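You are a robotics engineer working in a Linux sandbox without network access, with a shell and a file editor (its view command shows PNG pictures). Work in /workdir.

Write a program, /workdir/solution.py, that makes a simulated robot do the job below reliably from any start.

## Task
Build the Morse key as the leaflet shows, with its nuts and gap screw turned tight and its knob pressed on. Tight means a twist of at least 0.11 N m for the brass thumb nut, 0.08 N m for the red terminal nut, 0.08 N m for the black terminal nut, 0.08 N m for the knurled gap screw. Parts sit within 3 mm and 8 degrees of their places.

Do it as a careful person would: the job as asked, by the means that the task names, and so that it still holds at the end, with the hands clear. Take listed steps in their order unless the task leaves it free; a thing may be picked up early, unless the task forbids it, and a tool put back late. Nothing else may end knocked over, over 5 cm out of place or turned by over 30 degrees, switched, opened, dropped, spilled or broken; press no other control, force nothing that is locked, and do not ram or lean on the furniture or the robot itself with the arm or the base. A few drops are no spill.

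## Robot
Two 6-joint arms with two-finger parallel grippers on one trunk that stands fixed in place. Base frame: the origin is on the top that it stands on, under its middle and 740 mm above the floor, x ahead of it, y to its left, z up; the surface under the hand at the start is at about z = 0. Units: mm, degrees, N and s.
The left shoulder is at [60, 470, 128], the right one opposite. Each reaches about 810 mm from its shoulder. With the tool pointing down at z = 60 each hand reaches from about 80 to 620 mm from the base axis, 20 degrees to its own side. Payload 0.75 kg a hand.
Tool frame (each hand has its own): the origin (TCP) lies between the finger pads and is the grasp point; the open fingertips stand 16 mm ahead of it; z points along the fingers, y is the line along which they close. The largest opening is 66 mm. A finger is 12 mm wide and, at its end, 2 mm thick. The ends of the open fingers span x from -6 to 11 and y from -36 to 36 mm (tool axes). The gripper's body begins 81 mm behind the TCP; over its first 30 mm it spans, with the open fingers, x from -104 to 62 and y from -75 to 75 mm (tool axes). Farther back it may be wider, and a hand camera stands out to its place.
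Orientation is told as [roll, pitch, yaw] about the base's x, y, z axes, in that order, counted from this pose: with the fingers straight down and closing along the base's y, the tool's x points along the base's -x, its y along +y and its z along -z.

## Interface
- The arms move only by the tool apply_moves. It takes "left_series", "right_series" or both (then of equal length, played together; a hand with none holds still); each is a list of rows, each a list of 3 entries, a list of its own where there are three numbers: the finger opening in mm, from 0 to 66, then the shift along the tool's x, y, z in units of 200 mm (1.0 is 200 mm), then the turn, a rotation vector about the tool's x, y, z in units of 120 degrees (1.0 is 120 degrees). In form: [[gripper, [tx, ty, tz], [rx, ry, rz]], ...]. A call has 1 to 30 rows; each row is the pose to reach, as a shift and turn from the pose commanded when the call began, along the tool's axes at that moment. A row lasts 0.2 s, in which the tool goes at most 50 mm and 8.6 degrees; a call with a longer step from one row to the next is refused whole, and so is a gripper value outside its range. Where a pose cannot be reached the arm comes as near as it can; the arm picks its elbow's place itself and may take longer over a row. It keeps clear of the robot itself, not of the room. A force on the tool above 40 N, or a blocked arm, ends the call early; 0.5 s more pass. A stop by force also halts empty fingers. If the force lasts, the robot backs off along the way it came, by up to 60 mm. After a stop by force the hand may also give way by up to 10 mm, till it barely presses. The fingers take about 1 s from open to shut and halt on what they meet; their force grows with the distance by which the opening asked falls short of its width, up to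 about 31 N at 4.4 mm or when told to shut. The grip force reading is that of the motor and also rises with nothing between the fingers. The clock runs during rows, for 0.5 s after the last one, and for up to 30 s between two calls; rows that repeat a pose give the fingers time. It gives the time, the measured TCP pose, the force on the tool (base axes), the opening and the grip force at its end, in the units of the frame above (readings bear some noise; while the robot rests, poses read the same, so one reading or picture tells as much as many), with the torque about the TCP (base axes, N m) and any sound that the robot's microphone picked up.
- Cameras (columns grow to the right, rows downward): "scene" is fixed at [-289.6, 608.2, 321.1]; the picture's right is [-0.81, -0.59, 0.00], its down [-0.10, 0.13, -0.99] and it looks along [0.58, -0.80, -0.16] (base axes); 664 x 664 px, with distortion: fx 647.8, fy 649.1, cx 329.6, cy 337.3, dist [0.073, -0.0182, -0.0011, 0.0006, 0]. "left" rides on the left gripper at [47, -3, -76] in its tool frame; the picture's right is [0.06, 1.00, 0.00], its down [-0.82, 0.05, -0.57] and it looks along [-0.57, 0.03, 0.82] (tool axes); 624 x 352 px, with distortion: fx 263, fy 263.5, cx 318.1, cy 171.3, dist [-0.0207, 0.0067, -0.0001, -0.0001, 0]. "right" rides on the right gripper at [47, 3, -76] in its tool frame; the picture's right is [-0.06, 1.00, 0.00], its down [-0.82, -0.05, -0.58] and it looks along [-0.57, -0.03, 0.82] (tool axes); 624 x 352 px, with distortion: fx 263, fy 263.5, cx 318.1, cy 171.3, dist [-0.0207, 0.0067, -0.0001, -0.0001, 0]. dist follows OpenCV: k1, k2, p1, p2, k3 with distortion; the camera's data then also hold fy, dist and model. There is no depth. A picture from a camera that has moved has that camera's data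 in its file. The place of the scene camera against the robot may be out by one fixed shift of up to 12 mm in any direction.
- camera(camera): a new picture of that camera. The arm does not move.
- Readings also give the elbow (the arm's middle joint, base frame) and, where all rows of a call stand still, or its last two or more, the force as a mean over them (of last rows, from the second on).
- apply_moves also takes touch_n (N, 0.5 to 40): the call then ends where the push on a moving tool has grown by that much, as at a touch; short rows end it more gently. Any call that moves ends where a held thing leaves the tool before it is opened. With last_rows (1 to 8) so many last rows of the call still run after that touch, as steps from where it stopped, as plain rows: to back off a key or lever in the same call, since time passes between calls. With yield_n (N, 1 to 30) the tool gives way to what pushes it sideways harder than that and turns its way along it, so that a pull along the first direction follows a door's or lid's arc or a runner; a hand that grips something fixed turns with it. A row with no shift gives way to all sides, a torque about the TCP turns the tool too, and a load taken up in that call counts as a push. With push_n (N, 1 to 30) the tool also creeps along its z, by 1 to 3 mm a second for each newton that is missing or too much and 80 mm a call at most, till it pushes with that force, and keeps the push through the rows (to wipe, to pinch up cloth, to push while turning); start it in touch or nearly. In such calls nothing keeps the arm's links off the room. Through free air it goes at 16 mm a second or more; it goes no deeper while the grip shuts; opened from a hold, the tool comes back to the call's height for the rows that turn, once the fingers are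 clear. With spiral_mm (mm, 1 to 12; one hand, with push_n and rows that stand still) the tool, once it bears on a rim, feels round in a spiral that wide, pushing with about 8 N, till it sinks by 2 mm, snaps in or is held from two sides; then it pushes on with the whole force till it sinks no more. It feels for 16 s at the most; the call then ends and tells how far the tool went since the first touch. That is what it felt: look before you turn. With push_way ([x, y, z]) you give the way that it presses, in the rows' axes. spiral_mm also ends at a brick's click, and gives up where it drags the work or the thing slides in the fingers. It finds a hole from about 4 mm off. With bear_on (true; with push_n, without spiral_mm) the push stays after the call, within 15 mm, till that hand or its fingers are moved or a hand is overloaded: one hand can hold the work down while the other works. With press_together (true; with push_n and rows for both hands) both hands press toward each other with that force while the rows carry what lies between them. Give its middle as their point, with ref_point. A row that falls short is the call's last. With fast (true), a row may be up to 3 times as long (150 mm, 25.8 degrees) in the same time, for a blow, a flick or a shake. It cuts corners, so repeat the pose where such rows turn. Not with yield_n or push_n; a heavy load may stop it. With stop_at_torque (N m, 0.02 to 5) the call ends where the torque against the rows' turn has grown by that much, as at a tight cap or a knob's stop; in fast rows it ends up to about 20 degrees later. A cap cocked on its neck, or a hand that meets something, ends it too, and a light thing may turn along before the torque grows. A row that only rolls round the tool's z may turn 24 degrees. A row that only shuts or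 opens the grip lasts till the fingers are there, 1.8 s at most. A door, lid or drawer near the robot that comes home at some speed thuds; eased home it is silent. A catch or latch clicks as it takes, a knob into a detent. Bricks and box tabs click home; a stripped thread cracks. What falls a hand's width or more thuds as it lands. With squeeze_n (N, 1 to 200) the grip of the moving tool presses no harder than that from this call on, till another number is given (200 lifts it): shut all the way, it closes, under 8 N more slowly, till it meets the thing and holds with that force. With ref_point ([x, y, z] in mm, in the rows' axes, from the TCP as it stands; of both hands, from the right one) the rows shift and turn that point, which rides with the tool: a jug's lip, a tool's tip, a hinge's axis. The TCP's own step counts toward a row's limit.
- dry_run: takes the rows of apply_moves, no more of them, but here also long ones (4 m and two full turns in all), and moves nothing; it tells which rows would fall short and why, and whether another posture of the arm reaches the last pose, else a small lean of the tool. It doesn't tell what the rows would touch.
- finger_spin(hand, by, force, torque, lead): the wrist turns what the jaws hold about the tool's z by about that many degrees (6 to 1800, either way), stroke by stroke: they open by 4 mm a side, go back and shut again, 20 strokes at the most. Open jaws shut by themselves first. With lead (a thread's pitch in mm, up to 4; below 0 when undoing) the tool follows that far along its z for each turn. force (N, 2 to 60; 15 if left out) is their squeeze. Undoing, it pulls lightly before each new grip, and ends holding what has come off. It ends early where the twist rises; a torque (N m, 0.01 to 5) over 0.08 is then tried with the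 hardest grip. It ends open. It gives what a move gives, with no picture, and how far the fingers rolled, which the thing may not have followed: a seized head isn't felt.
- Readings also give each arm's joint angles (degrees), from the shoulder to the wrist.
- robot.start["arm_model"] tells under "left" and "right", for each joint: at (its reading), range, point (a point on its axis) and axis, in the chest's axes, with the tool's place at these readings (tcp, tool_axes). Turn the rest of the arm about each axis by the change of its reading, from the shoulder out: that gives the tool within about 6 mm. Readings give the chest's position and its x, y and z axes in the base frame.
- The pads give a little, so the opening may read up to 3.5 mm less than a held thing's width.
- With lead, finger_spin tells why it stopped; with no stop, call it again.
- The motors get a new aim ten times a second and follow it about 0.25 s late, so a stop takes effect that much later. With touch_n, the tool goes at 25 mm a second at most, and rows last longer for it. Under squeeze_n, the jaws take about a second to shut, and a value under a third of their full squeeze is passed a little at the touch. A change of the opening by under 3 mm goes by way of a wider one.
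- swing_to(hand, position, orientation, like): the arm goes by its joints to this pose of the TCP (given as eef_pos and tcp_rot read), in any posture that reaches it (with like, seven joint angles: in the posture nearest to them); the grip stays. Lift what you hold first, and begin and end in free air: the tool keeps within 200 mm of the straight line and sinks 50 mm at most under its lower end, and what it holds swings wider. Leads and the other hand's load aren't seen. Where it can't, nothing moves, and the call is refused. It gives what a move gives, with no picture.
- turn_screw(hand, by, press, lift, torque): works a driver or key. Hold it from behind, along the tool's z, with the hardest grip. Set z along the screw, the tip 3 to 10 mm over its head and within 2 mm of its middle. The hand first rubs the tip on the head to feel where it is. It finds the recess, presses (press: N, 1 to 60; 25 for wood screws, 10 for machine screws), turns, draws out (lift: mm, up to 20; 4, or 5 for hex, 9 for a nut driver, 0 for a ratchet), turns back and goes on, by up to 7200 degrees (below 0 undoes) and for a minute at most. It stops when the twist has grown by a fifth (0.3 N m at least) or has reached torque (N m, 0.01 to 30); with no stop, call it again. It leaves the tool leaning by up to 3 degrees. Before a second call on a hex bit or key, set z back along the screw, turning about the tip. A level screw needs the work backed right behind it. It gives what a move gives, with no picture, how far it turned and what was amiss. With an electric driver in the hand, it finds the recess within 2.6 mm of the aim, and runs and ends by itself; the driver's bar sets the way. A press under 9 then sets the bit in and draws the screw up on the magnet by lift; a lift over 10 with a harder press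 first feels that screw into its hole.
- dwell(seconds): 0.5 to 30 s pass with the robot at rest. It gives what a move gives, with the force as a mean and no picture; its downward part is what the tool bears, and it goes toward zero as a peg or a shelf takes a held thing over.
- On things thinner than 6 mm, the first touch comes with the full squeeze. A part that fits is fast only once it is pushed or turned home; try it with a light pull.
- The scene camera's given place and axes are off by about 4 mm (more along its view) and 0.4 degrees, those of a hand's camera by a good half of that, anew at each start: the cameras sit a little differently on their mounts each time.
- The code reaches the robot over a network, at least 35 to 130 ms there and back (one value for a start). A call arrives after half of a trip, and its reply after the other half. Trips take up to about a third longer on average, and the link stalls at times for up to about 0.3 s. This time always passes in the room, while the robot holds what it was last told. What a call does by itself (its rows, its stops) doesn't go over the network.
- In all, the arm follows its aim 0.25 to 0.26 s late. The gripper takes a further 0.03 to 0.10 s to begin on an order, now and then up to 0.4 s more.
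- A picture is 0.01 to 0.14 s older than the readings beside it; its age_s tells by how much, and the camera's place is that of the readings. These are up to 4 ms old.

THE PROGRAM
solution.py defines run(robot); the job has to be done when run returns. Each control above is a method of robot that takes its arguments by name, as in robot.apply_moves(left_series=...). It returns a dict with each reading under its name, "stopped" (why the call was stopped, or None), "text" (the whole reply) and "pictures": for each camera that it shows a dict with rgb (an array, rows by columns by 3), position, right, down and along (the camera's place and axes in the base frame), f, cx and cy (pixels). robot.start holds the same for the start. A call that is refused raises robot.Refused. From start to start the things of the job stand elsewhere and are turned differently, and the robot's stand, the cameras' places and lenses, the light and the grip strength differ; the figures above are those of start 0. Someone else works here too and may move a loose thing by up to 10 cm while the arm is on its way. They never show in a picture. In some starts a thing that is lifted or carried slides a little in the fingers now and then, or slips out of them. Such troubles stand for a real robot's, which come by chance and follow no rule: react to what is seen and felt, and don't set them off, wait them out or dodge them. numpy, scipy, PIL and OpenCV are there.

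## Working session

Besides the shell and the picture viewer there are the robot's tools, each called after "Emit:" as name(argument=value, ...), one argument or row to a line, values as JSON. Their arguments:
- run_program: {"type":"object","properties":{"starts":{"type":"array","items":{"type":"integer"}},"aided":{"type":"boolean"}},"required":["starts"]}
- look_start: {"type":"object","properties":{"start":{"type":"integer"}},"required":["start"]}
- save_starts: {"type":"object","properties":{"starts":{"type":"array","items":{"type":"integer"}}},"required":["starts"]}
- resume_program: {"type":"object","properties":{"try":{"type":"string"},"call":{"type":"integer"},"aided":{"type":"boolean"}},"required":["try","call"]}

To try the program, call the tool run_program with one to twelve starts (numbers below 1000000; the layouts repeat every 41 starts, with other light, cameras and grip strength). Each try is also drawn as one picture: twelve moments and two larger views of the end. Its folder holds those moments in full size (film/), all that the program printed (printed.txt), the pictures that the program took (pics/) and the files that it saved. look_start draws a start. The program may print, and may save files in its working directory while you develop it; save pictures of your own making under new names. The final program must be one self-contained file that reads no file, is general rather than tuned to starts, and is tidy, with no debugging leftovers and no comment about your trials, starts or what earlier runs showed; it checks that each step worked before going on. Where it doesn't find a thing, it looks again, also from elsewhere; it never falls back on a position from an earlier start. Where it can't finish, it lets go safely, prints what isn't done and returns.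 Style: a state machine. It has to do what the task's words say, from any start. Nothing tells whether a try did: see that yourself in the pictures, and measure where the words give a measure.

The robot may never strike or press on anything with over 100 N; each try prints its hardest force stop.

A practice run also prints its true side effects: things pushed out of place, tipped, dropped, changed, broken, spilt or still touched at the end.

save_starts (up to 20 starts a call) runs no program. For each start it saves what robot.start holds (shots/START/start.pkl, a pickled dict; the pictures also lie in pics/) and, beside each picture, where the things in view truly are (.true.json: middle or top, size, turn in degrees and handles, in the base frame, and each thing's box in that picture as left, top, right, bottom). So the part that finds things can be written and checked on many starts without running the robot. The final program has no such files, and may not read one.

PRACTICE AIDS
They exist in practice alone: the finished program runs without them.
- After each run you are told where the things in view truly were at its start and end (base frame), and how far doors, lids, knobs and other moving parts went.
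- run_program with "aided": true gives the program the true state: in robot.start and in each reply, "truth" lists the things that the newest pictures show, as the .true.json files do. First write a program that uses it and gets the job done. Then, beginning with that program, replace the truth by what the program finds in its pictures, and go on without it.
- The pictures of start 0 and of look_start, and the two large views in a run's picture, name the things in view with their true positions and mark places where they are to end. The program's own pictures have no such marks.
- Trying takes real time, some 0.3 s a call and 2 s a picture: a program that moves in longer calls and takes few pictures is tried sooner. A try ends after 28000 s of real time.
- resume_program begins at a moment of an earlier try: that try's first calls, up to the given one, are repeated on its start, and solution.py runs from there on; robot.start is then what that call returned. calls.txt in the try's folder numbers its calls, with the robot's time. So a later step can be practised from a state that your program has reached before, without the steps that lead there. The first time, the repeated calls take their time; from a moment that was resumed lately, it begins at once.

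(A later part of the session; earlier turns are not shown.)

```bash
cd /workdir; cat src/40_chain.py src/45_arm.py
```

```text
# ------------------------------------------------------------------ kinematics

class Chain:
    """The nominal kinematics of one arm: waist, shoulder, elbow, forearm roll, wrist pitch, wrist roll."""

    JOINTS = [0, 1, 3, 4, 5, 6]
    FLANGE = turn([0, 90, 0])
    RECLINE = -33.0     # leaning back farther would swing the elbow out over the table's edge

    def __init__(self, start, side):
        model = start["arm_model"][side]
        points, angles = np.array(model["point"])[self.JOINTS], np.array(model["at"])[self.JOINTS]
        self.shoulder = points[1] + start["chest position"]
        ahead = np.cross(model["axis"][1], UP)
        ahead *= np.sign(ahead @ (points[4] - points[1]))
        self.upper = turn([0, -angles[1], 0]) @ [(points[2] - points[1]) @ ahead, 0, points[2, 2] - points[1, 2]]
        self.forearm = norm(points[4] - points[2])
        self.length = norm(model["tcp"] - points[4])
        self.limits = np.array(model["range"], float)[self.JOINTS]
        self.limits[1, 0] = self.RECLINE

    def forward(self, angles):
        """The elbow, the wrist, the direction of each joint's axis, and the tool's pose."""
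        waist = turn([0, 0, angles[0]])
        elbow = self.shoulder + waist @ turn([0, angles[1], 0]) @ self.upper
        forearm = waist @ turn([0, angles[1] + angles[2] - 90, 0])
        wrist = elbow + self.forearm * forearm[:, 0]
        bent = forearm @ turn([angles[3], 0, 0]) @ turn([0, angles[4], 0])
        tool = pose(wrist + self.length * bent[:, 0], bent @ turn([angles[5], 0, 0]) @ self.FLANGE)
        return elbow, wrist, np.array([UP, waist[:, 1], waist[:, 1], forearm[:, 0], bent[:, 1], bent[:, 0]]), tool

    def tool(self, angles):
        return self.forward(angles)[3]

    def solve(self, tool):
        """The joint angles for a tool pose, with the elbow up; for one too far away, those of the stretched arm."""
        way = tool[:3, 3] - self.length * tool[:3, 2] - self.shoulder
        upper, span = norm(self.upper), min(norm(way), norm(self.upper) + self.forearm)
        rise = heading([norm(way[:2]), way[2]])
        lift, sink = (np.degrees(np.arccos(np.clip((a * a + span * span - b * b) / (2 * a * span), -1, 1)))
                      for a, b in ((upper, self.forearm), (self.forearm, upper)))
        shoulder = heading(self.upper[::2]) - rise - lift
        bent = (turn([0, 0, heading(way)]) @ turn([0, sink - rise, 0])).T @ tool[:3, :3] @ self.FLANGE.T
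        return np.array([heading(way), shoulder, sink - rise + 90 - shoulder, heading([-bent[2, 0], bent[1, 0]]),
                         np.degrees(np.arccos(np.clip(bent[0, 0], -1, 1))), heading([bent[0, 2], bent[0, 1]])])

    def room(self, angles):
        """How many degrees the joints are from their stops and the elbow from being straight."""
        return min((angles - self.limits[:, 0]).min(), (self.limits[:, 1] - angles).min(), angles[2] - 20, angles[4] - 10)

    def slopes(self, angles):
        """The change of the tool's pose for one degree of each joint."""
        elbow, wrist, ways, tool = self.forward(angles)
        levers = tool[:3, 3] - np.array([self.shoulder, self.shoulder, elbow, wrist, wrist, wrist])
        return np.hstack([np.radians(np.cross(ways, levers)), ways]).T

    def loads(self, angles):
        """Roughly the torque of the arm's own weight on each joint (N m)."""
        elbow, wrist, ways, tool = self.forward(angles)
        pivots = np.array([self.shoulder, self.shoulder, elbow, wrist, wrist, wrist])
        weights = [((self.shoulder + elbow) / 2, 7.8, 2), ((elbow + wrist) / 2, 6.9, 3), (wrist + 70 * tool[:3, 2], 7.4, 5)]
        return sum(np.sum(ways * np.cross(place - pivots, -UP * weight / 1000), axis=1) * (np.arange(6) < bearers)
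                   for place, weight, bearers in weights)

    def line(self, start, end, stride, twist=8.0):
        """Joint angles that take the tool straight in the arm's plane while waist and wrist roll turn evenly."""
        first, last = (self.tool(angles * [0, 1, 1, 1, 1, 0]) for angles in (start, end))
        count = 1
        while True:
            steps = []
            for share in np.arange(1, count + 1) / count:
                blend = first + share * (last - first)
                angles = self.solve(pose(blend[:3, 3], swing(first[:3, 2], unit(blend[:3, 2])) @ first[:3, :3]))
                steps.append(angles * [1, 1, 1, 1, 1, 0] + (start + share * (end - start)) * [1, 0, 0, 0, 0, 1])
            tools = [self.tool(angles) for angles in [start] + steps]
            changes = [offset(a, b) for a, b in zip(tools, tools[1:])]
            excess = max(max(norm(change[:3]) / stride, norm(change[3:]) / twist) for change in changes)
            if excess <= 1 or count > 150:
                return steps
            count = int(count * min(excess, 8)) + 1

    def wobble(self, angles):
        """How much a stretched arm magnifies small errors of its aim: 0 with the elbow at a right angle."""
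        return np.tan(np.radians(np.clip(90 + heading(self.upper[::-2]) - angles[2], 0, 85))) ** 2


class Calibration:
    """A Kalman filter over both arms' true kinematics, their cameras' mounts and the place of the key's base."""

    ZEROS, STAND, SAG, MOUNT, LOCAL = slice(0, 6), slice(6, 9), slice(9, 15), slice(15, 21), slice(21, 27)
    LOCAL_SIGMAS = np.array([0.5, 0.5, 0.5, 0.15, 0.15, 0.15])
    ARM_SIGMAS = np.concatenate([[0.7, 1.0, 1.0, 3.0, 3.0, 3.0], [3.0, 3.0, 3.0], [0.001, 0.2, 0.2, 0.5, 0.5, 0.001],
                                 [1.5, 1.5, 1.5, 0.25, 0.25, 0.25], LOCAL_SIGMAS])
    SLOTS = {"left": np.arange(27), "right": 27 + np.arange(27)}
    KEY = 54 + np.arange(6)

    def __init__(self, chains, mounts):
        self.chains, self.mounts = chains, mounts
        self.state = np.zeros(60)
        self.spread = np.diag(np.concatenate([self.ARM_SIGMAS, self.ARM_SIGMAS, np.ones(6)]) ** 2)
        self.rough_key = None

    def hand(self, side, angles, state=None):
        """Where the hand truly is at these joint readings."""
        own, chain = (self.state if state is None else state)[self.SLOTS[side]], self.chains[side]
        tool = chain.tool(angles + own[self.ZEROS] + own[self.SAG] * chain.loads(angles))
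        return nudged(shifted(tool, own[self.STAND]), own[self.LOCAL])

    def angles(self, side, hand):
        """The joint readings at which the hand truly has this pose."""
        own, chain = self.state[self.SLOTS[side]], self.chains[side]
        angles = chain.solve(shifted(nudged(hand, -own[self.LOCAL]), -own[self.STAND])) - own[self.ZEROS]
        angles[5] = wrap(angles[5])
        return angles - own[self.SAG] * chain.loads(angles - own[self.SAG] * chain.loads(angles))

    def mount(self, side, state=None):
        """The camera's pose in the hand."""
        return nudged(self.mounts[side], (self.state if state is None else state)[self.SLOTS[side]][self.MOUNT])

    def camera(self, side, angles, state=None):
        return self.hand(side, angles, state) @ self.mount(side, state)

    def key(self, state=None):
        return nudged(self.rough_key, (self.state if state is None else state)[self.KEY])

    def place_key(self, rough):
        self.rough_key = rough
        self.state[self.KEY] = 0
        self.spread[self.KEY, :] = self.spread[:, self.KEY] = 0
        self.spread[self.KEY, self.KEY] = np.square([12, 12, 0.01, 0.02, 0.02, 5])

    def loosen_key(self, shift):
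        """The base may have slid by about this much."""
        self.spread[self.KEY, self.KEY] += np.square(shift * np.array([1, 1, 0, 0, 0, 0.6]))

    def fade(self, side, travel):
        """What the model leaves unexplained at one posture is forgotten as the joints travel on."""
        local, kept = self.SLOTS[side][self.LOCAL], np.exp(-travel / 60)
        self.state[local] *= kept
        self.spread[local, :] *= kept
        self.spread[:, local] *= kept
        self.spread[local, local] += (1 - kept ** 2) * self.LOCAL_SIGMAS ** 2

    def slopes(self, side, predict, state):
        at, slopes = predict(state), np.zeros((6, len(state)))
        for slot in np.concatenate([self.SLOTS[side], self.KEY]):
            slopes[:, slot] = offset(at, predict(state + 0.01 * (np.arange(len(state)) == slot))) / 0.01
        return at, slopes

    def expect(self, side, predict):
        """The pose that predict(state) gives, and its covariance."""
        at, slopes = self.slopes(side, predict, self.state)
        return at, slopes @ self.spread @ slopes.T

    def learn(self, side, predict, fit):
        """Take in that predict(state) was seen as this fit."""
        state = self.state
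        for _ in range(2):
            at, slopes = self.slopes(side, predict, state)
            gain = self.spread @ slopes.T @ np.linalg.inv(np.eye(6) + fit.information @ slopes @ self.spread @ slopes.T)
            state = self.state + gain @ (fit.information @ (offset(at, fit.at) + slopes @ (state - self.state)) + fit.pull)
        self.state = state
        self.spread = self.spread - gain @ fit.information @ slopes @ self.spread
        self.spread = (self.spread + self.spread.T) / 2


# ------------------------------------------------------------------ arms

def read_tool(reply, side):
    axes = Rotation.from_euler("xyz", reply[side + "_tcp_rot"], degrees=True).as_matrix() @ DOWN
    return pose(reply[side + "_eef_pos"], axes)


def read_camera(shot):
    axes = Rotation.from_matrix(np.array([shot["right"], shot["down"], shot["along"]]).T).as_matrix()
    return pose(shot["position"], axes)


class Halted(Exception):
    """A move ended before its last row, or the work can't go on as planned."""


class Arm:
    """Moves one hand to true poses. Each joint trails its aim by an amount that depends on the way it last went."""

    STIFFNESS = 4.6                                 # N m for one degree between a joint and its aim
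    SLACK = np.array([0, 1.4, 0.6, 0, 0, 0])        # degrees that an aim goes back before a sinking joint rises

    def __init__(self, robot, side, calibration, sounds):
        self.robot, self.side, self.calibration, self.sounds = robot, side, calibration, sounds
        self.chain = calibration.chains[side]
        self.angles = self.chain.solve(read_tool(robot.start, side))
        self.aim = self.angles.copy()
        self.lag = np.zeros(6)
        self.adrift = False
        self.opening = 66.0
        self.balance = np.ones(3)
        self.drags = []
        self.note(robot.start)

    @property
    def hand(self):
        return self.calibration.hand(self.side, self.angles)

    @property
    def lead(self):
        """How far the aim lies below the tool."""
        return self.chain.tool(self.angles)[2, 3] - self.chain.tool(self.aim)[2, 3]

    @property
    def pressing(self):
        """How hard the hand bears down on something: the upward force beyond the friction of a free descent."""
        return self.reply[self.side + "_ft_force"][2] - (np.median(self.drags) if self.drags else 0)

    def note(self, reply):
        angles = self.chain.solve(read_tool(reply, self.side))
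        self.calibration.fade(self.side, np.abs(angles - self.angles).sum())
        self.angles, self.reply, self.gap = angles, reply, reply[self.side + "_finger_gap"]
        self.sounds += [line for line in reply.get("text", "").splitlines() if "heard" in line]
        return reply

    def snap(self):
        return self.robot.camera(camera=self.side)["pictures"][self.side]

    def play(self, aims, rests=0, **options):
        """Send joint aims as rows; those of the wrist are kept off its stops."""
        low, high = (self.chain.limits + np.outer([-90, -90, -90, 1, 1, 1], [1, -1])).T
        aims = list(np.clip(list(aims) + [aims[-1]] * rests, low, high))
        for first in range(0, len(aims), 28):
            start = self.chain.tool(self.aim)
            tools = [self.chain.tool(aim) for aim in aims[first:first + 28]]
            rows = [[self.opening, (step[:3, 3] / 200).tolist(), (turn_vector(step) / 120).tolist()]
                    for step in inv(start) @ np.array(tools)]
            reply = self.note(self.robot.apply_moves(**{self.side + "_series": rows}, **options))
            if reply["stopped"] or "out of reach" in reply["text"]:
                line = [between(a, b, share) for a, b in zip([start] + tools, tools) for share in np.linspace(0, 1, 21)]
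                got = read_tool(reply, self.side)
                on_line = "row's line" in reply["text"]
                self.aim = self.chain.solve(min(line, key=lambda tool: norm(offset(tool, got))) if on_line else got)
                self.adrift = True
                raise Halted(reply["stopped"] or "out of reach")
            self.aim = aims[first:first + 28][-1].copy()

    def path(self, hands):
        """Joint aims along straight lines through true poses."""
        aims = [self.aim]
        for hand in hands:
            aims += self.chain.line(aims[-1], self.calibration.angles(self.side, hand), 45.0)
        return aims

    def move(self, *hands):
        self.play(self.path(hands)[1:], rests=1)

    def lower_to(self, *hands):
        """Arrive with shoulder and elbow both sinking, so that they follow a further descent at once."""
        aims, goal = self.path(hands[:-1]), self.calibration.angles(self.side, hands[-1])
        aims += self.chain.line(aims[-1], goal + [0, -2.5, -2.5, 0, 5, 0], 45.0)
        self.play(aims[1:] + self.chain.line(aims[-1], goal, 12.0), rests=1)
        self.drags.append(self.reply[self.side + "_ft_force"][2])

    def over(self, hand, height):
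        """The pose raised to that height, and drawn in or pushed out as far as the arm's joints ask for."""
        hand = shifted(hand, UP * max(0.0, height - hand[2, 3]))
        inward = unit((self.chain.shoulder - hand[:3, 3]) * [1, 1, 0])
        for _ in range(60):
            _, shoulder, elbow = self.calibration.angles(self.side, hand)[:3]
            if elbow > 30 and shoulder > Chain.RECLINE:
                break
            hand = shifted(hand, inward * (4 if shoulder > Chain.RECLINE else -4))
        return hand

    def rise(self, by):
        """Go straight up, as far as the arm's length allows."""
        hand = shifted(self.calibration.hand(self.side, self.aim), UP * by)
        if self.calibration.angles(self.side, hand)[2] < 20:
            hand = self.over(hand, 0)
        aims = self.chain.line(self.aim, self.calibration.angles(self.side, hand), 12.0)
        self.play([aim - self.SLACK for aim in [self.aim] + aims], rests=1)
        if self.adrift:
            self.resync()

    def miss(self, hand, point):
        """The way from a point of the hand to where it would be if the hand had this pose."""
        return carry(hand, point) - carry(self.hand, point)

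    def slopes(self, point):
        """How a point of the hand moves and the hand turns for one degree of each joint."""
        slopes = self.chain.slopes(self.angles)
        slopes[:3] += np.cross(np.radians(slopes[3:].T), self.hand[:3, :3] @ point).T
        return slopes

    def by_wrist(self, point, change):
        """The turn of the three light wrist joints that shifts a point sideways and yaws the hand as in this change."""
        return np.concatenate([np.zeros(3), np.linalg.solve(self.slopes(point)[np.ix_([0, 1, 5], [3, 4, 5])], change[[0, 1, 5]])])

    def step(self, change):
        self.play(self.chain.line(self.aim, self.aim + change, 5.0))

    def trim(self, hand, point, sink):
        """Sink by so much and bring a point of the hand over its goal. Shoulder and elbow stick if they turn back, so they don't."""
        turning = offset(self.hand, hand)[3:]
        turning[:2] *= 1 - 1.2 / max(norm(turning[:2]), 1.2)
        wanted = np.concatenate([0.9 * self.miss(hand, point)[:2], [-sink], 0.9 * turning])
        weights, least = np.array([1, 1, 1, 0.3, 0.3, 1]), [-np.inf, 0, 0, -np.inf, -np.inf, -np.inf]
        self.step(lsq_linear(self.slopes(point) * weights[:, None], wanted * weights, (least, np.inf), "bvls").x)

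    def settle(self, hand, point, within, tries):
        """Come down on a pose from above, till the point is within that distance of its goal, seen from above."""
        for _ in range(tries):
            miss = self.miss(hand, point)
            sink = max(0.0, -0.75 * miss[2] - 0.2) if self.pressing < 3.5 else 0.0
            if norm(miss[:2]) < within and sink < 0.6:
                break
            self.trim(hand, point, sink)
        self.lag = self.aim - self.angles

    def centring(self, hand, point, play=0.0):
        """The turn of the wrist that brings a point of the hand to within that play of its goal, seen from above."""
        aside = self.miss(hand, point) * [1, 1, 0]
        return 0.8 * self.by_wrist(point, np.concatenate([unit(aside) * max(0.0, norm(aside) - play), offset(self.hand, hand)[3:]]))

    def bear_down(self, hand, point, force, stride, play=0.0):
        """Sink till the point is a little below its goal or presses with that force; within the play it follows what guides it."""
        farthest = self.lead + 16
        for _ in range(20):
            left = 2.0 - self.miss(hand, point)[2]
            if left < 0.5 or self.pressing > force or self.lead > farthest:
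                return
            self.step(self.centring(hand, point, play) + np.linalg.solve(self.slopes(point), [0, 0, -min(stride, left + 1), 0, 0, 0]))

    def push(self, force):
        """Aim at where the hand has come to, and so far beyond that it bears straight down with this force."""
        levers = np.degrees(self.chain.slopes(self.angles)[2]) / 1000
        self.play(self.chain.line(self.aim, self.angles + self.lag - force * levers / self.STIFFNESS, 12.0))

    def stir(self, hand, point, radius):
        """Take a point of the hand once round a level circle about its goal."""
        middle = self.aim + self.centring(hand, point, 0.5)
        ways = [np.array([np.cos(angle), np.sin(angle), 0, 0, 0, 0]) for angle in np.radians(range(0, 361, 45))]
        self.play([middle + self.by_wrist(point, radius * way) for way in ways] + [middle])

    def roll(self, to, stride=23.0, **options):
        """Turn the wrist to this angle; tells whether a stop on torque ended that."""
        posture, count = self.aim[:5], int(abs(to - self.aim[5]) / stride) + 1
        try:
            self.play([np.append(posture, angle) for angle in np.linspace(self.aim[5], to, count + 1)[1:]], **options)
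        except Halted as halt:
            if "torque" not in str(halt):
                raise
            self.play([np.append(posture, self.aim[5])])
            return True
        return False

    def resync(self):
        """After a stop the commanded pose is known only roughly: set it anew, in free air."""
        tool = self.chain.tool(self.aim)
        turns = Rotation.from_matrix(tool[:3, :3] @ DOWN).as_euler("xyz", degrees=True)
        self.note(self.robot.swing_to(hand=self.side, position=tool[:3, 3].tolist(), orientation=turns.tolist(),
                                      like=self.reply[self.side + "_joint angles"]))
        self.adrift = False

    def open(self, opening):
        self.opening = float(min(opening, 66))
        self.play([self.aim])

    def shut(self, squeeze):
        self.opening = 0.0
        self.play([self.aim], rests=2, squeeze_n=squeeze)
```

```bash
cd /workdir; cat src/50_plan.py src/60_rig.py
```

```text
# ------------------------------------------------------------------ planning

TIP = np.array([0.0, 0.0, 15.6])
PAD = np.array([3.0, 0.0, 12.0])
THUMB = np.array([3.4, 0.0, 15.6])


@lru_cache(maxsize=None)
def hand_points(gap):
    """Points on the fingers and on the gripper's body in the tool's frame, and the clearance that each should keep."""
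    levels = np.array([15.6, 11, 6, 0, -8, -16, -26, -42, -60])
    sections = [np.interp(levels, [-60, -26, 15.6], widths) for widths in ([-27, -16.4, -2], [27, 17.9, 9], [6, 3.9, 0], [22, 15, 2])]
    points = [(x, side * (y + gap / 2), z) for z, back, front, inner, outer in zip(levels, *sections)
              for x in np.linspace(back, front, 4) for y in (inner, outer) for side in (-1, 1)]
    points += [(x, y, -81) for x in (-30, 0, 30, 60) for y in range(-75, 76, 25)]
    points += [(x, y, z) for x, z in ((66, -64), (40, -64), (-60, -100), (-85, -100), (-104, -100)) for y in (-25, 0, 25)]
    points += [(50 * np.cos(a), 50 * np.sin(a), z) for a in np.radians(range(0, 360, 45)) for z in (-160, -220)]
    points = np.array(points, float)
    return points, np.outer(0.5 + 0.1 * (TIP[2] - points[:, 2]), UP)


def outline_of(hand, gap):
    """The points of a hand at this pose, each lowered by its clearance."""
    points, clearance = hand_points(round(gap))
    return carry(hand, points) - clearance


def lean_of(hand):
    return angle_between(hand[:3, 2], -UP)


def grip_on(kind, spin, pitch):
    """The pose of the hand in the frame of a part that it holds; the fingers close across the part's axis."""
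    axes = hand_axes(spin, pitch)
    return pose(UP * (kind.tips + TIP[2] - PAD[2] if abs(pitch) < 45 else kind.middle) - axes @ PAD, axes)


def release_gap(kind):
    return kind.width + 13


class Planner:
    """Chooses arms and poses by their cost: lean, stretch, and nearness to other things."""

    def __init__(self, arms, chart):
        self.arms, self.chart = arms, chart
        self.chance, self.whim = np.random.default_rng(0), 0.0
        self.direct_limit = 20.0

    def vary(self):
        """After a failure, let other ways have their turn."""
        self.whim = min(self.whim + 0.8, 3.0)

    def strain(self, arm, hand, gap, crowded=False):
        """The cost of a pose of the hand and of the way down to it."""
        lean = lean_of(hand)
        if lean > 58:
            return np.inf
        angles = arm.calibration.angles(arm.side, hand)
        elbow, wrist, _, tool = arm.chain.forward(angles)
        room = min(arm.chain.room(angles), arm.chain.room(arm.chain.solve(shifted(tool, 35 * UP))) + 3)
        if room < 0:
            return np.inf
        points, off_trunk = outline_of(hand, gap), np.linalg.norm(np.linspace(elbow, wrist, 5)[:, :2], axis=1).min()
        cost = (lean / 30) ** 2 + (max(0, 10 - room) / 8) ** 2 + 0.3 * arm.chain.wobble(angles) + (max(0, 135 - off_trunk) / 8) ** 2
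        cost += self.chart.depths(points).clip(0, 25) @ [0.8, 0.15, 0.03] + (2.5 * self.chart.crowding(points) if crowded else 0)
        return cost + self.whim * self.chance.random()

    def vantage(self, arm, spot):
        """A pose from which the hand's camera has a good view of a spot."""
        radial = heading(spot - arm.chain.shoulder)
        options = []
        for aside in (0, -35, 35, -70, 70):
            for pitch in range(0, -41, -8):
                back = (20 + 95 * np.tan(np.radians(-pitch))) * turn([0, 0, radial + aside])[:, 0]
                hand = pose(spot + 110 * UP - back, hand_axes(radial + aside, pitch))
                options.append((self.strain(arm, hand, 66) + (aside / 50) ** 2, hand))
        cost, hand = min(options, key=lambda option: option[0])
        return hand if cost < 20 else None

    def seating(self, arm, kind, seat, key, grip):
        """The cost and the turn of the seat with which the arm best puts in a part that it holds by this grip."""
        options = []
        for spin in range(0, 360, kind.period):
            hand = seat @ level_pose((0, 0, 0), spin) @ grip
            facing = (key[:2, 3] - seat[:2, 3]) @ hand[:2, 0] / 100
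            options.append((self.strain(arm, hand, release_gap(kind)) + 0.5 * facing, spin))
        cost, spin = min(options)
        return cost + (lean_of(grip) / 22) ** 2, spin

    @staticmethod
    def restings(kind, grip):
        """Ways to let go of a part on a level floor at the origin, as (cost, its pose); laying it down costs more."""
        tilts = [(0.7 * share ** 2, share * kind.steady) for share in (0, 0.5, 1)]
        tilts += [(10 + (more / 15) ** 2, tilt + more) for tilt in kind.tilts[1:2] for more in (0, 12, 22)]
        for cost, tilt in tilts:
            for side in (-1, 1):
                at = pose(axes=turn(side * tilt * unit(grip[:3, 1] * [1, 1, 0])))
                at[2, 3] = -carry(at, kind.shape.points)[:, 2].min()
                if lean_of(at @ grip) < 56:
                    yield cost + (2.5 if kind.steady else 9), at

    def resting_cost(self, kind, grip):
        return min((cost + (lean_of(at @ grip) / 30) ** 2 + max(0, -outline_of(at @ grip, release_gap(kind))[:, 2].min())
                    for cost, at in self.restings(kind, grip)), default=np.inf)

    def picking(self, part, seat, key):
        """The arm, the grip and the opening that bring a part toward its seat at the least cost."""
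        kind, spins = part.kind, range(0, 360, min(part.kind.period, 180))
        least = min(self.seating(arm, kind, seat, key, grip_on(kind, 0, pitch))[0] for arm in self.arms for pitch in (0, -12, -24))
        best = (np.inf, None, None, None)
        for pitch in sorted(range(-180, 180, 6), key=lambda pitch: abs(abs(pitch) - part.tilt)):
            grips = [grip for grip in (grip_on(kind, spin, pitch) for spin in spins) if lean_of(part.at @ grip) < 46]
            for arm in self.arms if grips else ():
                later = min(least, 20) + self.resting_cost(kind, grips[0])
                direct = self.seating(arm, kind, seat, key, grips[0])[0] if kind.round else 0
                for grip in grips:
                    onward = min(later, direct if kind.round else self.seating(arm, kind, seat, key, grip)[0])
                    for margin, penalty in ((17, 0), (10, 0.6)):
                        if onward + penalty + (lean_of(part.at @ grip) / 30) ** 2 < best[0]:
                            cost = onward + penalty + self.strain(arm, part.at @ grip, kind.width + margin, crowded=True)
                            best = min(best, (cost, arm, grip, kind.width + margin), key=lambda plan: plan[0])
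        self.direct_limit = min(least, 20)
        return best[1:]

    def dragging(self, part):
        """The arm, the pose of its shut fingers on a part, and the way along which they best draw it into the open."""
        points, spot = carry(part.at, part.kind.shape.points), np.append(part.middle[:2], part.top)

        def hindrance(way):
            cost = sum(self.chart.depths(points + share * way + UP) @ [1, 0.3, 0.3] for share in (0.25, 0.5, 0.75, 1))
            return cost + 10 * self.chart.crowding(points + 1.5 * way) + self.whim * self.chance.random()

        way = min((35 * turn([0, 0, yaw])[:, 0] for yaw in range(0, 360, 20)), key=hindrance)
        hands = [pose(spot - axes @ THUMB, axes) for yaw in range(0, 360, 30) for axes in (hand_axes(yaw), hand_axes(yaw, -20))]
        cost, arm, hand = min(((self.strain(arm, hand, 0) + self.strain(arm, shifted(hand, way), 0), arm, hand)
                               for arm in self.arms for hand in hands), key=lambda plan: plan[0])
        return (arm, hand, way) if cost < 60 else (None, None, None)

    def extracting(self, part):
        """The arm, the pose and the opening with which the fingers best get round a part, whichever way it then sits in them."""
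        points, plans = carry(part.at, part.kind.shape.points) - part.middle, []
        for axes in (hand_axes(yaw, pitch) for yaw in range(0, 360, 15) for pitch in (0, -20)):
            across = points @ axes[:, 1]
            hand, opening = pose(part.middle + axes @ ([0, (across.min() + across.max()) / 2, 0] - PAD), axes), np.ptp(across) + 12
            plans += [(self.strain(arm, hand, opening, crowded=True), arm, hand, opening) for arm in self.arms]
        best = min(plans, key=lambda plan: plan[0])
        return best[1:] if best[0] < 30 else (None, None, None)

    def worth_seating(self, arm, kind, seat, key, grip):
        """Whether a held part is better put in at once than set down and taken anew."""
        return self.seating(arm, kind, seat, key, grip)[0] < self.direct_limit + self.resting_cost(kind, grip) + 1

    def free_spots(self, count=6):
        """Level, bare places that both arms reach, as (cost, place)."""
        chart = self.chart
        cost = 6 * morphed(np.maximum(chart.clutter, chart.reliefs[0] > chart.floor), cv2.MORPH_DILATE, 34)
        cost += 6 * (np.abs(chart.inside) < 26) + 0.5 * (chart.inside < 0) + ((170 - np.linalg.norm(chart.places, axis=2)).clip(0) / 25) ** 2
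        for arm in self.arms:
            cost += ((np.linalg.norm(chart.places - arm.chain.shoulder[:2], axis=2) - 520).clip(0) / 35) ** 2
        for _ in range(count):
            cell = np.unravel_index(cost.argmin(), cost.shape)
            yield float(cost[cell]), np.append(chart.places[cell], chart.floor[cell])
            cost[np.linalg.norm(chart.places - chart.places[cell], axis=2) < 35] = np.inf

    def setting_down(self, arm, kind, grip):
        """The pose at which a held part is best let go."""
        restings = list(self.restings(kind, grip)) or [(0, inv(grip) @ pose(axes=DOWN))]
        options = [(far + cost, level_pose(spot, yaw) @ at) for far, spot in self.free_spots() for cost, at in restings for yaw in range(0, 360, 30)]
        return min(options, key=lambda option: option[0] + self.strain(arm, option[1] @ grip, kind.width + 17, crowded=True))[1]


# ------------------------------------------------------------------ the robot and what it knows

# The lanes along which the table is surveyed: distance from the middle, yaw toward it, height and far end.
LANES = ((190, 0, 230, 420), (100, 0, 165, 490), (290, 15, 165, 490), (190, -30, 190, 470))
TRAVEL_HEIGHT = 140.0


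def board_pixels(rgb):
    colours = rgb[::3, ::3].reshape(-1, 3).astype(float)
    light, red, yellow = tone(colours).T
    return colours[(light > 5.0) & (red < -0.05) & (red > -0.17) & (np.abs(yellow - 0.04) < 0.06)]


class Rig:
    """Both arms with their cameras, and the key as far as it is built."""

    def __init__(self, robot):
        start, sides = robot.start, ("left", "right")
        mounts = {side: inv(read_tool(start, side)) @ read_camera(start["pictures"][side]) for side in sides}
        self.calibration = Calibration({side: Chain(start, side) for side in sides}, mounts)
        self.sounds = []
        self.arms = [Arm(robot, side, self.calibration, self.sounds) for side in sides]
        self.parked = set()
        self.chart = None
        self.built = {}
        self.key_quality = 0.0

    @property
    def key(self):
        return self.calibration.key()

    @property
    def snapped(self):
        """Whether a snap was heard, and no pop after it."""
        return "snap" in "".join(self.sounds).rpartition("pop")[2]

    def known(self, without=None):
        """The key's base and the parts on it as (shape, pose) pairs."""
        return [(BASE, self.key)] + [(step.kind.shape, self.key @ at) for step, at in self.built.items() if step.kind is not without]

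    # moving

    def aloft(self, hand, height):
        """The pose raised to that height at least, and till the working hand clears what is under it."""
        dip = self.chart.depths(outline_of(hand, 66))[2] if self.chart else 0
        return self.arm.over(hand, max(height, hand[2, 3] + min(dip, 100)))

    def travel(self, hand, gap=None):
        """Take the working hand to a pose by way of a height at which it clears everything."""
        if gap is not None:
            self.arm.opening = float(min(gap, 66))
        self.arm.lower_to(self.aloft(self.arm.hand, TRAVEL_HEIGHT), self.aloft(hand, TRAVEL_HEIGHT), hand)

    def park(self, arm):
        if arm not in self.parked:
            place = arm.chain.shoulder * [1, 0.75, 1] + [280, 0, 140]
            arm.move(arm.over(arm.hand, 200), pose(place, hand_axes(0)))
            self.parked.add(arm)

    def use(self, arm):
        """Make this the working arm, with the other out of its way."""
        for other in self.arms:
            if other is not arm:
                self.arm = other
                self.park(other)
        self.arm = arm
        self.parked.discard(arm)
        return arm

    def nearest(self, place):
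        return min(self.arms, key=lambda arm: norm((place - arm.chain.shoulder)[:2]))

    # looking

    def view(self, arm, picture, angles, gap):
        tool = inv(self.calibration.mount(arm.side))
        return View(picture, self.calibration.camera(arm.side, angles), [(shape, tool) for shape in finger_pair(gap)])

    def sweep(self, aside, yaw, height, far):
        """Pictures of the whole table, with all that view() needs to place them."""
        shots, working = [], self.arm
        for arm in sorted(self.arms, key=lambda arm: (arm is working and self.chart is not None, -abs(arm.hand[1, 3]))):
            side, own = np.sign(arm.chain.shoulder[1]), []
            self.use(arm)
            arm.opening = 66.0 if arm.opening else 0.0
            for x, pitch in np.linspace((125, 23), (far, -14), 7):
                station = pose((x, side * aside, height), hand_axes(-side * yaw, pitch))
                arm.move(self.aloft(arm.hand, height - 15), self.aloft(station, height))
                own.append((arm.snap(), arm.angles, arm.gap))
            green = np.vstack([board_pixels(shot["rgb"]) for shot, _, _ in own])
            if len(green) > 200 and self.chart is None:
                arm.balance = BOARD_COLOUR / np.median(green, axis=0)
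            shots += [(arm, Picture(shot, arm.balance), angles, gap) for shot, angles, gap in own]
        return shots

    def picture(self):
        return Picture(self.arm.snap(), self.arm.balance)

    def learn_fingers(self, picture):
        """The fingers in a picture tell how the camera sits on the hand."""
        def predict(state):
            return inv(self.calibration.mount(self.arm.side, state))

        tool, spread = self.calibration.expect(self.arm.side, predict)
        wedges, roots = finger_pair(self.arm.gap)
        fit = Fit(picture, wedges, tool, spread, [(roots, tool)], lambda points: points[:, 2] > -22)
        if fit.quality > 0.4:
            self.calibration.learn(self.arm.side, predict, fit)

    def key_in_camera(self, state):
        return inv(self.calibration.camera(self.arm.side, self.arm.angles, state)) @ self.calibration.key(state)

    def fit_key(self, picture, carried=(), slid=0.0):
        view = self.view(self.arm, picture, self.arm.angles, self.arm.gap)
        at, spread = self.calibration.expect(self.arm.side, self.key_in_camera)
        spread = spread + spread_of(slid * np.array([1, 1, 0, 0, 0, 0.6]), at[:3, :3])
        return Fit(picture, BASE, at, spread, view.own + view.framed(self.known()[1:] + list(carried)))

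    def learn_key(self, picture, carried=()):
        """The base in a picture tells where it stands and where the hand truly is."""
        fit = self.fit_key(picture, carried)
        for slid in (4.0, 12.0) if fit.length > 500 else ():
            if fit.quality < 0.4:
                moved = self.fit_key(picture, carried, slid)
                if moved.quality > max(0.4, 1.4 * fit.quality):
                    fit = moved
                    self.calibration.loosen_key(slid)
        self.key_quality = fit.quality if fit.length > 200 else None
        if fit.length > 200 and fit.quality > 0.33:
            self.calibration.learn(self.arm.side, self.key_in_camera, fit)

    def look(self, carried=()):
        picture = self.picture()
        self.learn_key(picture, carried)
        return self.view(self.arm, picture, self.arm.angles, self.arm.gap)

    def calibrate(self, arm, rough):
        """Look at the base with three turns of the wrist; tells whether it was seen. A rough pose may be end for end."""
        middle = (self.key if rough is None else rough)[:3, 3]
        self.use(arm)
        qualities = []
        for aside, height, gap in ((-55, 180, 66), (25, 150, 30), (-115, 130, 30)):
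            yaw = heading(middle - arm.chain.shoulder) - aside * np.sign(arm.chain.shoulder[1])
            arm.opening = float(gap) if arm.opening else 0.0
            arm.move(arm.over(pose(middle + height * UP - 15 * turn([0, 0, yaw])[:, 0], hand_axes(yaw)), 0))
            picture = self.picture()
            self.learn_fingers(picture)
            if rough is not None:
                self.calibration.place_key(max((rough, rough @ level_pose((0, 0, 0), 180)), key=lambda key: self.try_key(picture, key)))
                rough = None
            self.learn_key(picture)
            qualities.append(self.key_quality or 0)
        return np.median(qualities) > 0.33

    def try_key(self, picture, key):
        self.calibration.place_key(key)
        return self.fit_key(picture).score

    def seat(self, step):
        """The pose in which a part ends. The lever has play, so its hole and its pin are taken as last seen."""
        place = np.array(step.seat, float)
        for other, at in self.built.items():
            if step.on_lever and other.kind is lever:
                place[:2] = carry(at, place - other.seat)[:2]
        return self.key @ level_pose(place, step.yaw)

    def follow_lever(self, view, carried=()):
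        for step in self.built:
            if step.kind is lever:
                fit = view.fit(LEVER, self.seat(step), spread_of([0.4, 0.8, 0.4, 0.7, 0.7, 1.5], self.key), self.known(lever) + list(carried))
                if fit.quality > 0.25 and fit.length > 200:
                    self.built[step] = inv(self.key) @ fit.place
```

```bash
cd /workdir; sed -n 1,290p src/70_machine.py
```

```text
# ------------------------------------------------------------------ the state machine

class State(Enum):
    SURVEY = auto()      # sweep the table with both cameras
    CALIBRATE = auto()   # measure the base, and the arms against it
    CHART = auto()       # find the board, the obstacles and the parts in the survey
    SEEK = auto()        # look closely at the likeliest place of the next part
    GRASP = auto()       # take it
    DRAG = auto()        # draw a flat part out of a corner
    EXTRACT = auto()     # pick a round part out of a corner, any way round
    SET_DOWN = auto()    # put it on a free spot: to stand it up, or for the other arm
    INSERT = auto()      # lower it into its place
    PRESS = auto()       # push the knob home
    CHECK = auto()       # see that it is there
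    TIGHTEN = auto()     # screw it down
    NEXT = auto()        # go on to the leaflet's next part
    RECOVER = auto()     # get clear after a move that ended early
    FINISH = auto()      # let go, take the hands away and report
    DONE = auto()


class Builder:
    """Each state is a method of the same name that returns the next state."""

    MOST_STATES = 150
    MOST_SURVEYS = 8
    SQUEEZE = 15
    SNUG, TIGHT = 0.08, 0.15

    def __init__(self, robot):
        self.refused = robot.Refused
        self.rig = Rig(robot)
        self.todo, self.unsure = list(STEPS), []
        self.shots, self.base_known = [], False
        self.sightings, self.planner = {}, None
        self.begin_step()

    def begin_step(self):
        self.states = self.surveys = self.setbacks = self.second_thoughts = self.misses = self.fumbles = self.drags = 0
        self.rejected = []
        self.rig.sounds.clear()
        self.part = self.held = None
        self.fresh = self.placed = self.fastened = False

    @property
    def step(self):
        return self.todo[0]

    def run(self, state=State.SURVEY):
        while state is not State.DONE:
            state = self.advance(state)

    def advance(self, state):
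        self.states += 1
        if self.states > self.MOST_STATES or self.surveys > self.MOST_SURVEYS:
            state = State.FINISH
        try:
            return getattr(self, state.name.lower())()
        except (Halted, self.refused) as trouble:
            self.set_back(str(trouble))
            return State.RECOVER

    def set_back(self, reason, vary=True):
        print(f"{self.step.kind.name}: {reason}")
        self.setbacks += 1
        if self.planner and vary:
            self.planner.vary()

    def resume(self):
        """The state that goes on from where the part now is."""
        if self.planner is None or not self.base_known:
            return State.SURVEY
        if self.placed:
            return State.CHECK
        if self.held is None:
            return State.SEEK
        direct = self.planner.worth_seating(self.rig.arm, self.step.kind, self.rig.seat(self.step), self.rig.key, inv(self.held.at))
        return State.INSERT if direct and self.held.kind is self.step.kind else State.SET_DOWN

    # finding

    def views(self):
        return [self.rig.view(*shot) for shot in self.shots]

    def survey(self):
        lane = LANES[self.surveys % len(LANES)] if self.base_known else LANES[0]
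        self.shots = self.rig.sweep(*lane)
        self.surveys += 1
        self.fresh, self.rejected = True, []
        return State.CHART if self.base_known else State.CALIBRATE

    def calibrate(self):
        rig = self.rig
        for _, rough in Grid(*TABLE_AREA).find(self.views(), plate, count=2):
            rough = shifted(rough, UP * (BOARD_TOP - rough[2, 3]))
            first = rig.arm if self.held else rig.nearest(rough[:3, 3])
            others = [] if self.held else [arm for arm in rig.arms if arm is not first]
            self.base_known = rig.calibrate(first, rough) and all(rig.calibrate(arm, None) for arm in others)
            if self.base_known:
                return State.CHART
            self.set_back("the base isn't where it seemed to be")
        return State.SURVEY

    def chart(self):
        rig, views = self.rig, self.views()
        rig.chart = rig.chart or Chart(views)
        rig.chart.raise_bodies(rig.known() + [(TRUNK, np.eye(4))])
        self.planner = self.planner or Planner(rig.arms, rig.chart)
        kinds = [step.kind for step in self.todo]
        found = {kind: [(score, at) for score, at in rig.chart.find(views, kind, rig.known()) if rig.chart.may_hold(at[:3, 3])]
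                 for kind in dict.fromkeys(kinds)}
        self.sightings = share_out(found, {kind: kinds.count(kind) for kind in found})
        self.shots = []
        return self.resume()

    def seek(self):
        rig, kind = self.rig, self.step.kind
        sightings = self.sightings[kind]
        if not sightings or sightings[0][0] < 0.25 - 0.04 * self.surveys:
            return State.SURVEY
        sighting = sightings.pop(0)[1]
        spot = sighting[:3, 3]
        vantage = self.planner.vantage(rig.nearest(spot), spot)
        if vantage is None or self.is_rejected(spot):
            return State.SEEK
        rig.use(rig.nearest(spot))
        rig.travel(vantage, 66)
        view = rig.look()
        around = [(score, at) for score, at in sightings_around(view, kind, spot, 150, rig.known()) if not self.is_rejected(at[:3, 3])]
        self.part = self.recognise(view, [at for _, at in around if norm((at[:3, 3] - spot)[:2]) < 40][:3] + [sighting])
        others = {other: found[0][1] for other, found in self.sightings.items() if found and other is not kind}
        if self.part is not None:
            self.expect_at(self.part.middle)
            self.second_thoughts = 0
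            rig.chart.refresh(view, self.part)
            for other, at in others.items():
                if norm((at[:3, 3] - self.part.middle)[:2]) > 12:
                    rig.chart.stamp(other, at)
            return State.GRASP
        self.set_back("not at the place where it was seen", vary=False)
        self.rejected.append(spot[:2])
        moved = [(score, at) for score, at in around
                 if score > 0.35 and rig.chart.may_hold(at[:3, 3]) and norm(at[:3, 3] - spot) > 15
                 and all(norm((at - there)[:2, 3]) > 20 for there in others.values())]
        sightings[:0] = moved[:1]
        return State.SEEK if moved or self.fresh else State.SURVEY

    @property
    def bar(self):
        """The belief that a part must earn. It falls as the search goes on, since the part may be half hidden."""
        return max(2.5 - 1.5 * self.surveys, -1 if self.step.kind.stuff == STEEL else -5)

    def expect_at(self, place):
        self.sightings[self.step.kind].insert(0, (1.0, level_pose(place)))
        self.rejected = [other for other in self.rejected if norm(other - place[:2]) > 15]

    def is_rejected(self, spot):
        """Whether this place was tried in vain since the last survey, or belongs to a long part that is still laid out."""
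        laid_out = [(step.kind, at) for step in self.todo[1:] if not step.kind.round and self.step.kind.round
                    for score, at in self.sightings[step.kind][:1] if score > 0.4]
        return any(norm(spot[:2] - place) < 15 for place in self.rejected) or any(covers(kind, at, spot, 6) for kind, at in laid_out)

    def recognise(self, view, sightings):
        """The wanted part, if the view shows it at one of these sightings and no other missing part explains the sight better."""
        kind, known, chart = self.step.kind, self.rig.known(), self.rig.chart
        rivals = {step.kind for step in self.todo if step.kind.stuff == kind.stuff and step.kind.round and kind.round} - {kind}
        bar, found = self.bar + 0.15 * kind.size[0] * bool(kind.stand), []
        for sighting in sightings:
            part, merit = identify(view, kind, sighting, chart, known)
            if merit > bar and all(identify(view, rival, sighting, chart, known)[1] < merit for rival in rivals):
                found.append((merit, part))
                if merit > 4:
                    break
        return max(found, key=lambda guess: guess[0])[1] if found else None

    # taking and setting down

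    def grasp(self):
        rig, kind = self.rig, self.step.kind
        arm, grip, opening = self.planner.picking(self.part, rig.seat(self.step), rig.key)
        if arm is None or self.is_cornered(grip, opening):
            return State.DRAG if kind.stand else State.EXTRACT
        rig.use(arm)
        hand, views = self.part.at @ grip, []
        rig.travel(arm.over(shifted(hand, 45 * (UP - 0.5 * hand[:3, 2] * [1, 1, 0])), 0), opening)
        for margin in (6, 3):
            if views:
                arm.lower_to(shifted(self.part.at @ grip, 20 * UP))
            views.append(rig.look())
            seen = self.part.seen(views[-1], rig.known())
            self.part = reconsidered(views, seen, rig.chart, rig.known(), margin + 3 * self.second_thoughts)
            if self.part is not seen:
                self.second_thoughts += 1
                arm.rise(50)
                return State.GRASP
            if seen.score < min(-4, self.bar - 4):
                return self.lose_part("it is gone", vary=False)
        return self.close_on(grip, opening)

    def is_cornered(self, grip, opening):
        """Whether the part is loose, and the key is in the fingers' way or they keep missing it."""
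        rig, middle = self.rig, self.part.middle
        dip = rig.chart.depths(outline_of(self.part.at @ grip, opening))[0] * covers(plate, rig.key, middle, 45)
        return norm((middle - rig.seat(self.step)[:3, 3])[:2]) > 8 and (self.fumbles >= 2 or dip > 5 + 4 * self.drags)

    def pinch(self, hand):
        arm = self.rig.arm
        arm.settle(shifted(hand, 3 * UP), PAD, 1.0, 4)
        arm.settle(hand, PAD, 0.8, 4)
        arm.shut(self.SQUEEZE)

    def close_on(self, grip, opening):
        rig, arm, kind = self.rig, self.rig.arm, self.step.kind
        for floor in (0, BOARD_TOP) if self.part.doubt[2, 2] > 0.5 and not kind.stand else ():
            if abs(self.part.bottom - floor) < 3.5:
                self.part = self.part.grounded(floor)
        hand = self.part.at @ grip
        if covers(plate, rig.key, self.part.middle, 0):
            hand = shifted(hand, UP * min(rig.chart.depths(outline_of(hand, kind.width))[0], 3))
        self.pinch(hand)
        if not -3 < arm.gap - kind.width < 1.6:
            if arm.gap < 2 and not kind.stand and not covers(plate, rig.key, self.part.middle, 25):
                self.rejected.append(self.part.middle[:2])
            else:
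                self.fumbles += 1
            arm.open(opening)
            return self.lose_part("the fingers didn't close on it")
        self.held, self.misses, self.fumbles = clamped(self.part, arm.hand), 0, 0
        self.held = self.seen_in_hand(rig.look(self.carried()))
        self.sightings[kind].pop(0)
        self.planner.whim *= 0.7
        arm.rise(60)
        return self.resume() if self.holding() else State.RECOVER

    def come_over(self, arm, hand, opening):
        """Bring the fingers over a cornered part; gives their pose at it as a near look corrects that, or None."""
        rig, before = self.rig, self.part.middle
        self.fumbles, self.drags = 0, self.drags + 1
        if arm is None:
            self.set_back("no arm can get at it there")
            self.rejected.append(before[:2])
            return None
        rig.use(arm)
        rig.travel(shifted(hand, 40 * UP), opening)
        self.part = self.part.seen(rig.look(), rig.known())
        if self.part.score < min(0, self.bar):
            self.lose_part("it is gone", vary=False)
            return None
        return shifted(hand, self.part.middle - before)

    def drag(self):
        arm, hand, way = self.planner.dragging(self.part)
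        hand = self.come_over(arm, hand, 66)
        if hand is None:
            return State.SEEK
        arm.shut(self.SQUEEZE)
        arm.lower_to(shifted(hand, 18 * UP))
        arm.settle(shifted(hand, 5 * UP), THUMB, 1.0, 5)
        for share in np.linspace(0, 1, 6):
            goal = shifted(hand, share * way + UP * (self.part.middle[2] - self.part.top))
            arm.step(arm.centring(goal, THUMB))
            arm.bear_down(goal, THUMB, 3.0, 2.0)
        self.let_go(0)
        self.expect_at(self.part.middle + way)
        return State.SEEK

    def extract(self):
        """The part is then held as a lump that is taken to be upright, and only fit to be set down."""
        arm, hand, opening = self.planner.extracting(self.part)
        hand = self.come_over(arm, hand, opening)
        if hand is None:
            return State.SEEK
        arm.lower_to(shifted(hand, 20 * UP))
        self.pinch(hand)
        if arm.gap < 4:
            self.rejected.append(self.part.middle[:2])
            arm.open(opening)
            return self.lose_part("the fingers didn't close on it")
        lump = level_pose([*carry(arm.hand, PAD)[:2], self.part.bottom])
        self.held = Part(replace(self.step.kind, width=arm.gap), inv(arm.hand) @ lump, self.part.doubt)
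        arm.rise(60)
        return State.SET_DOWN

    def lose_part(self, reason, vary=True):
        self.set_back(reason, vary)
        self.fresh = False
        self.rig.arm.rise(60)
        return State.SEEK
```

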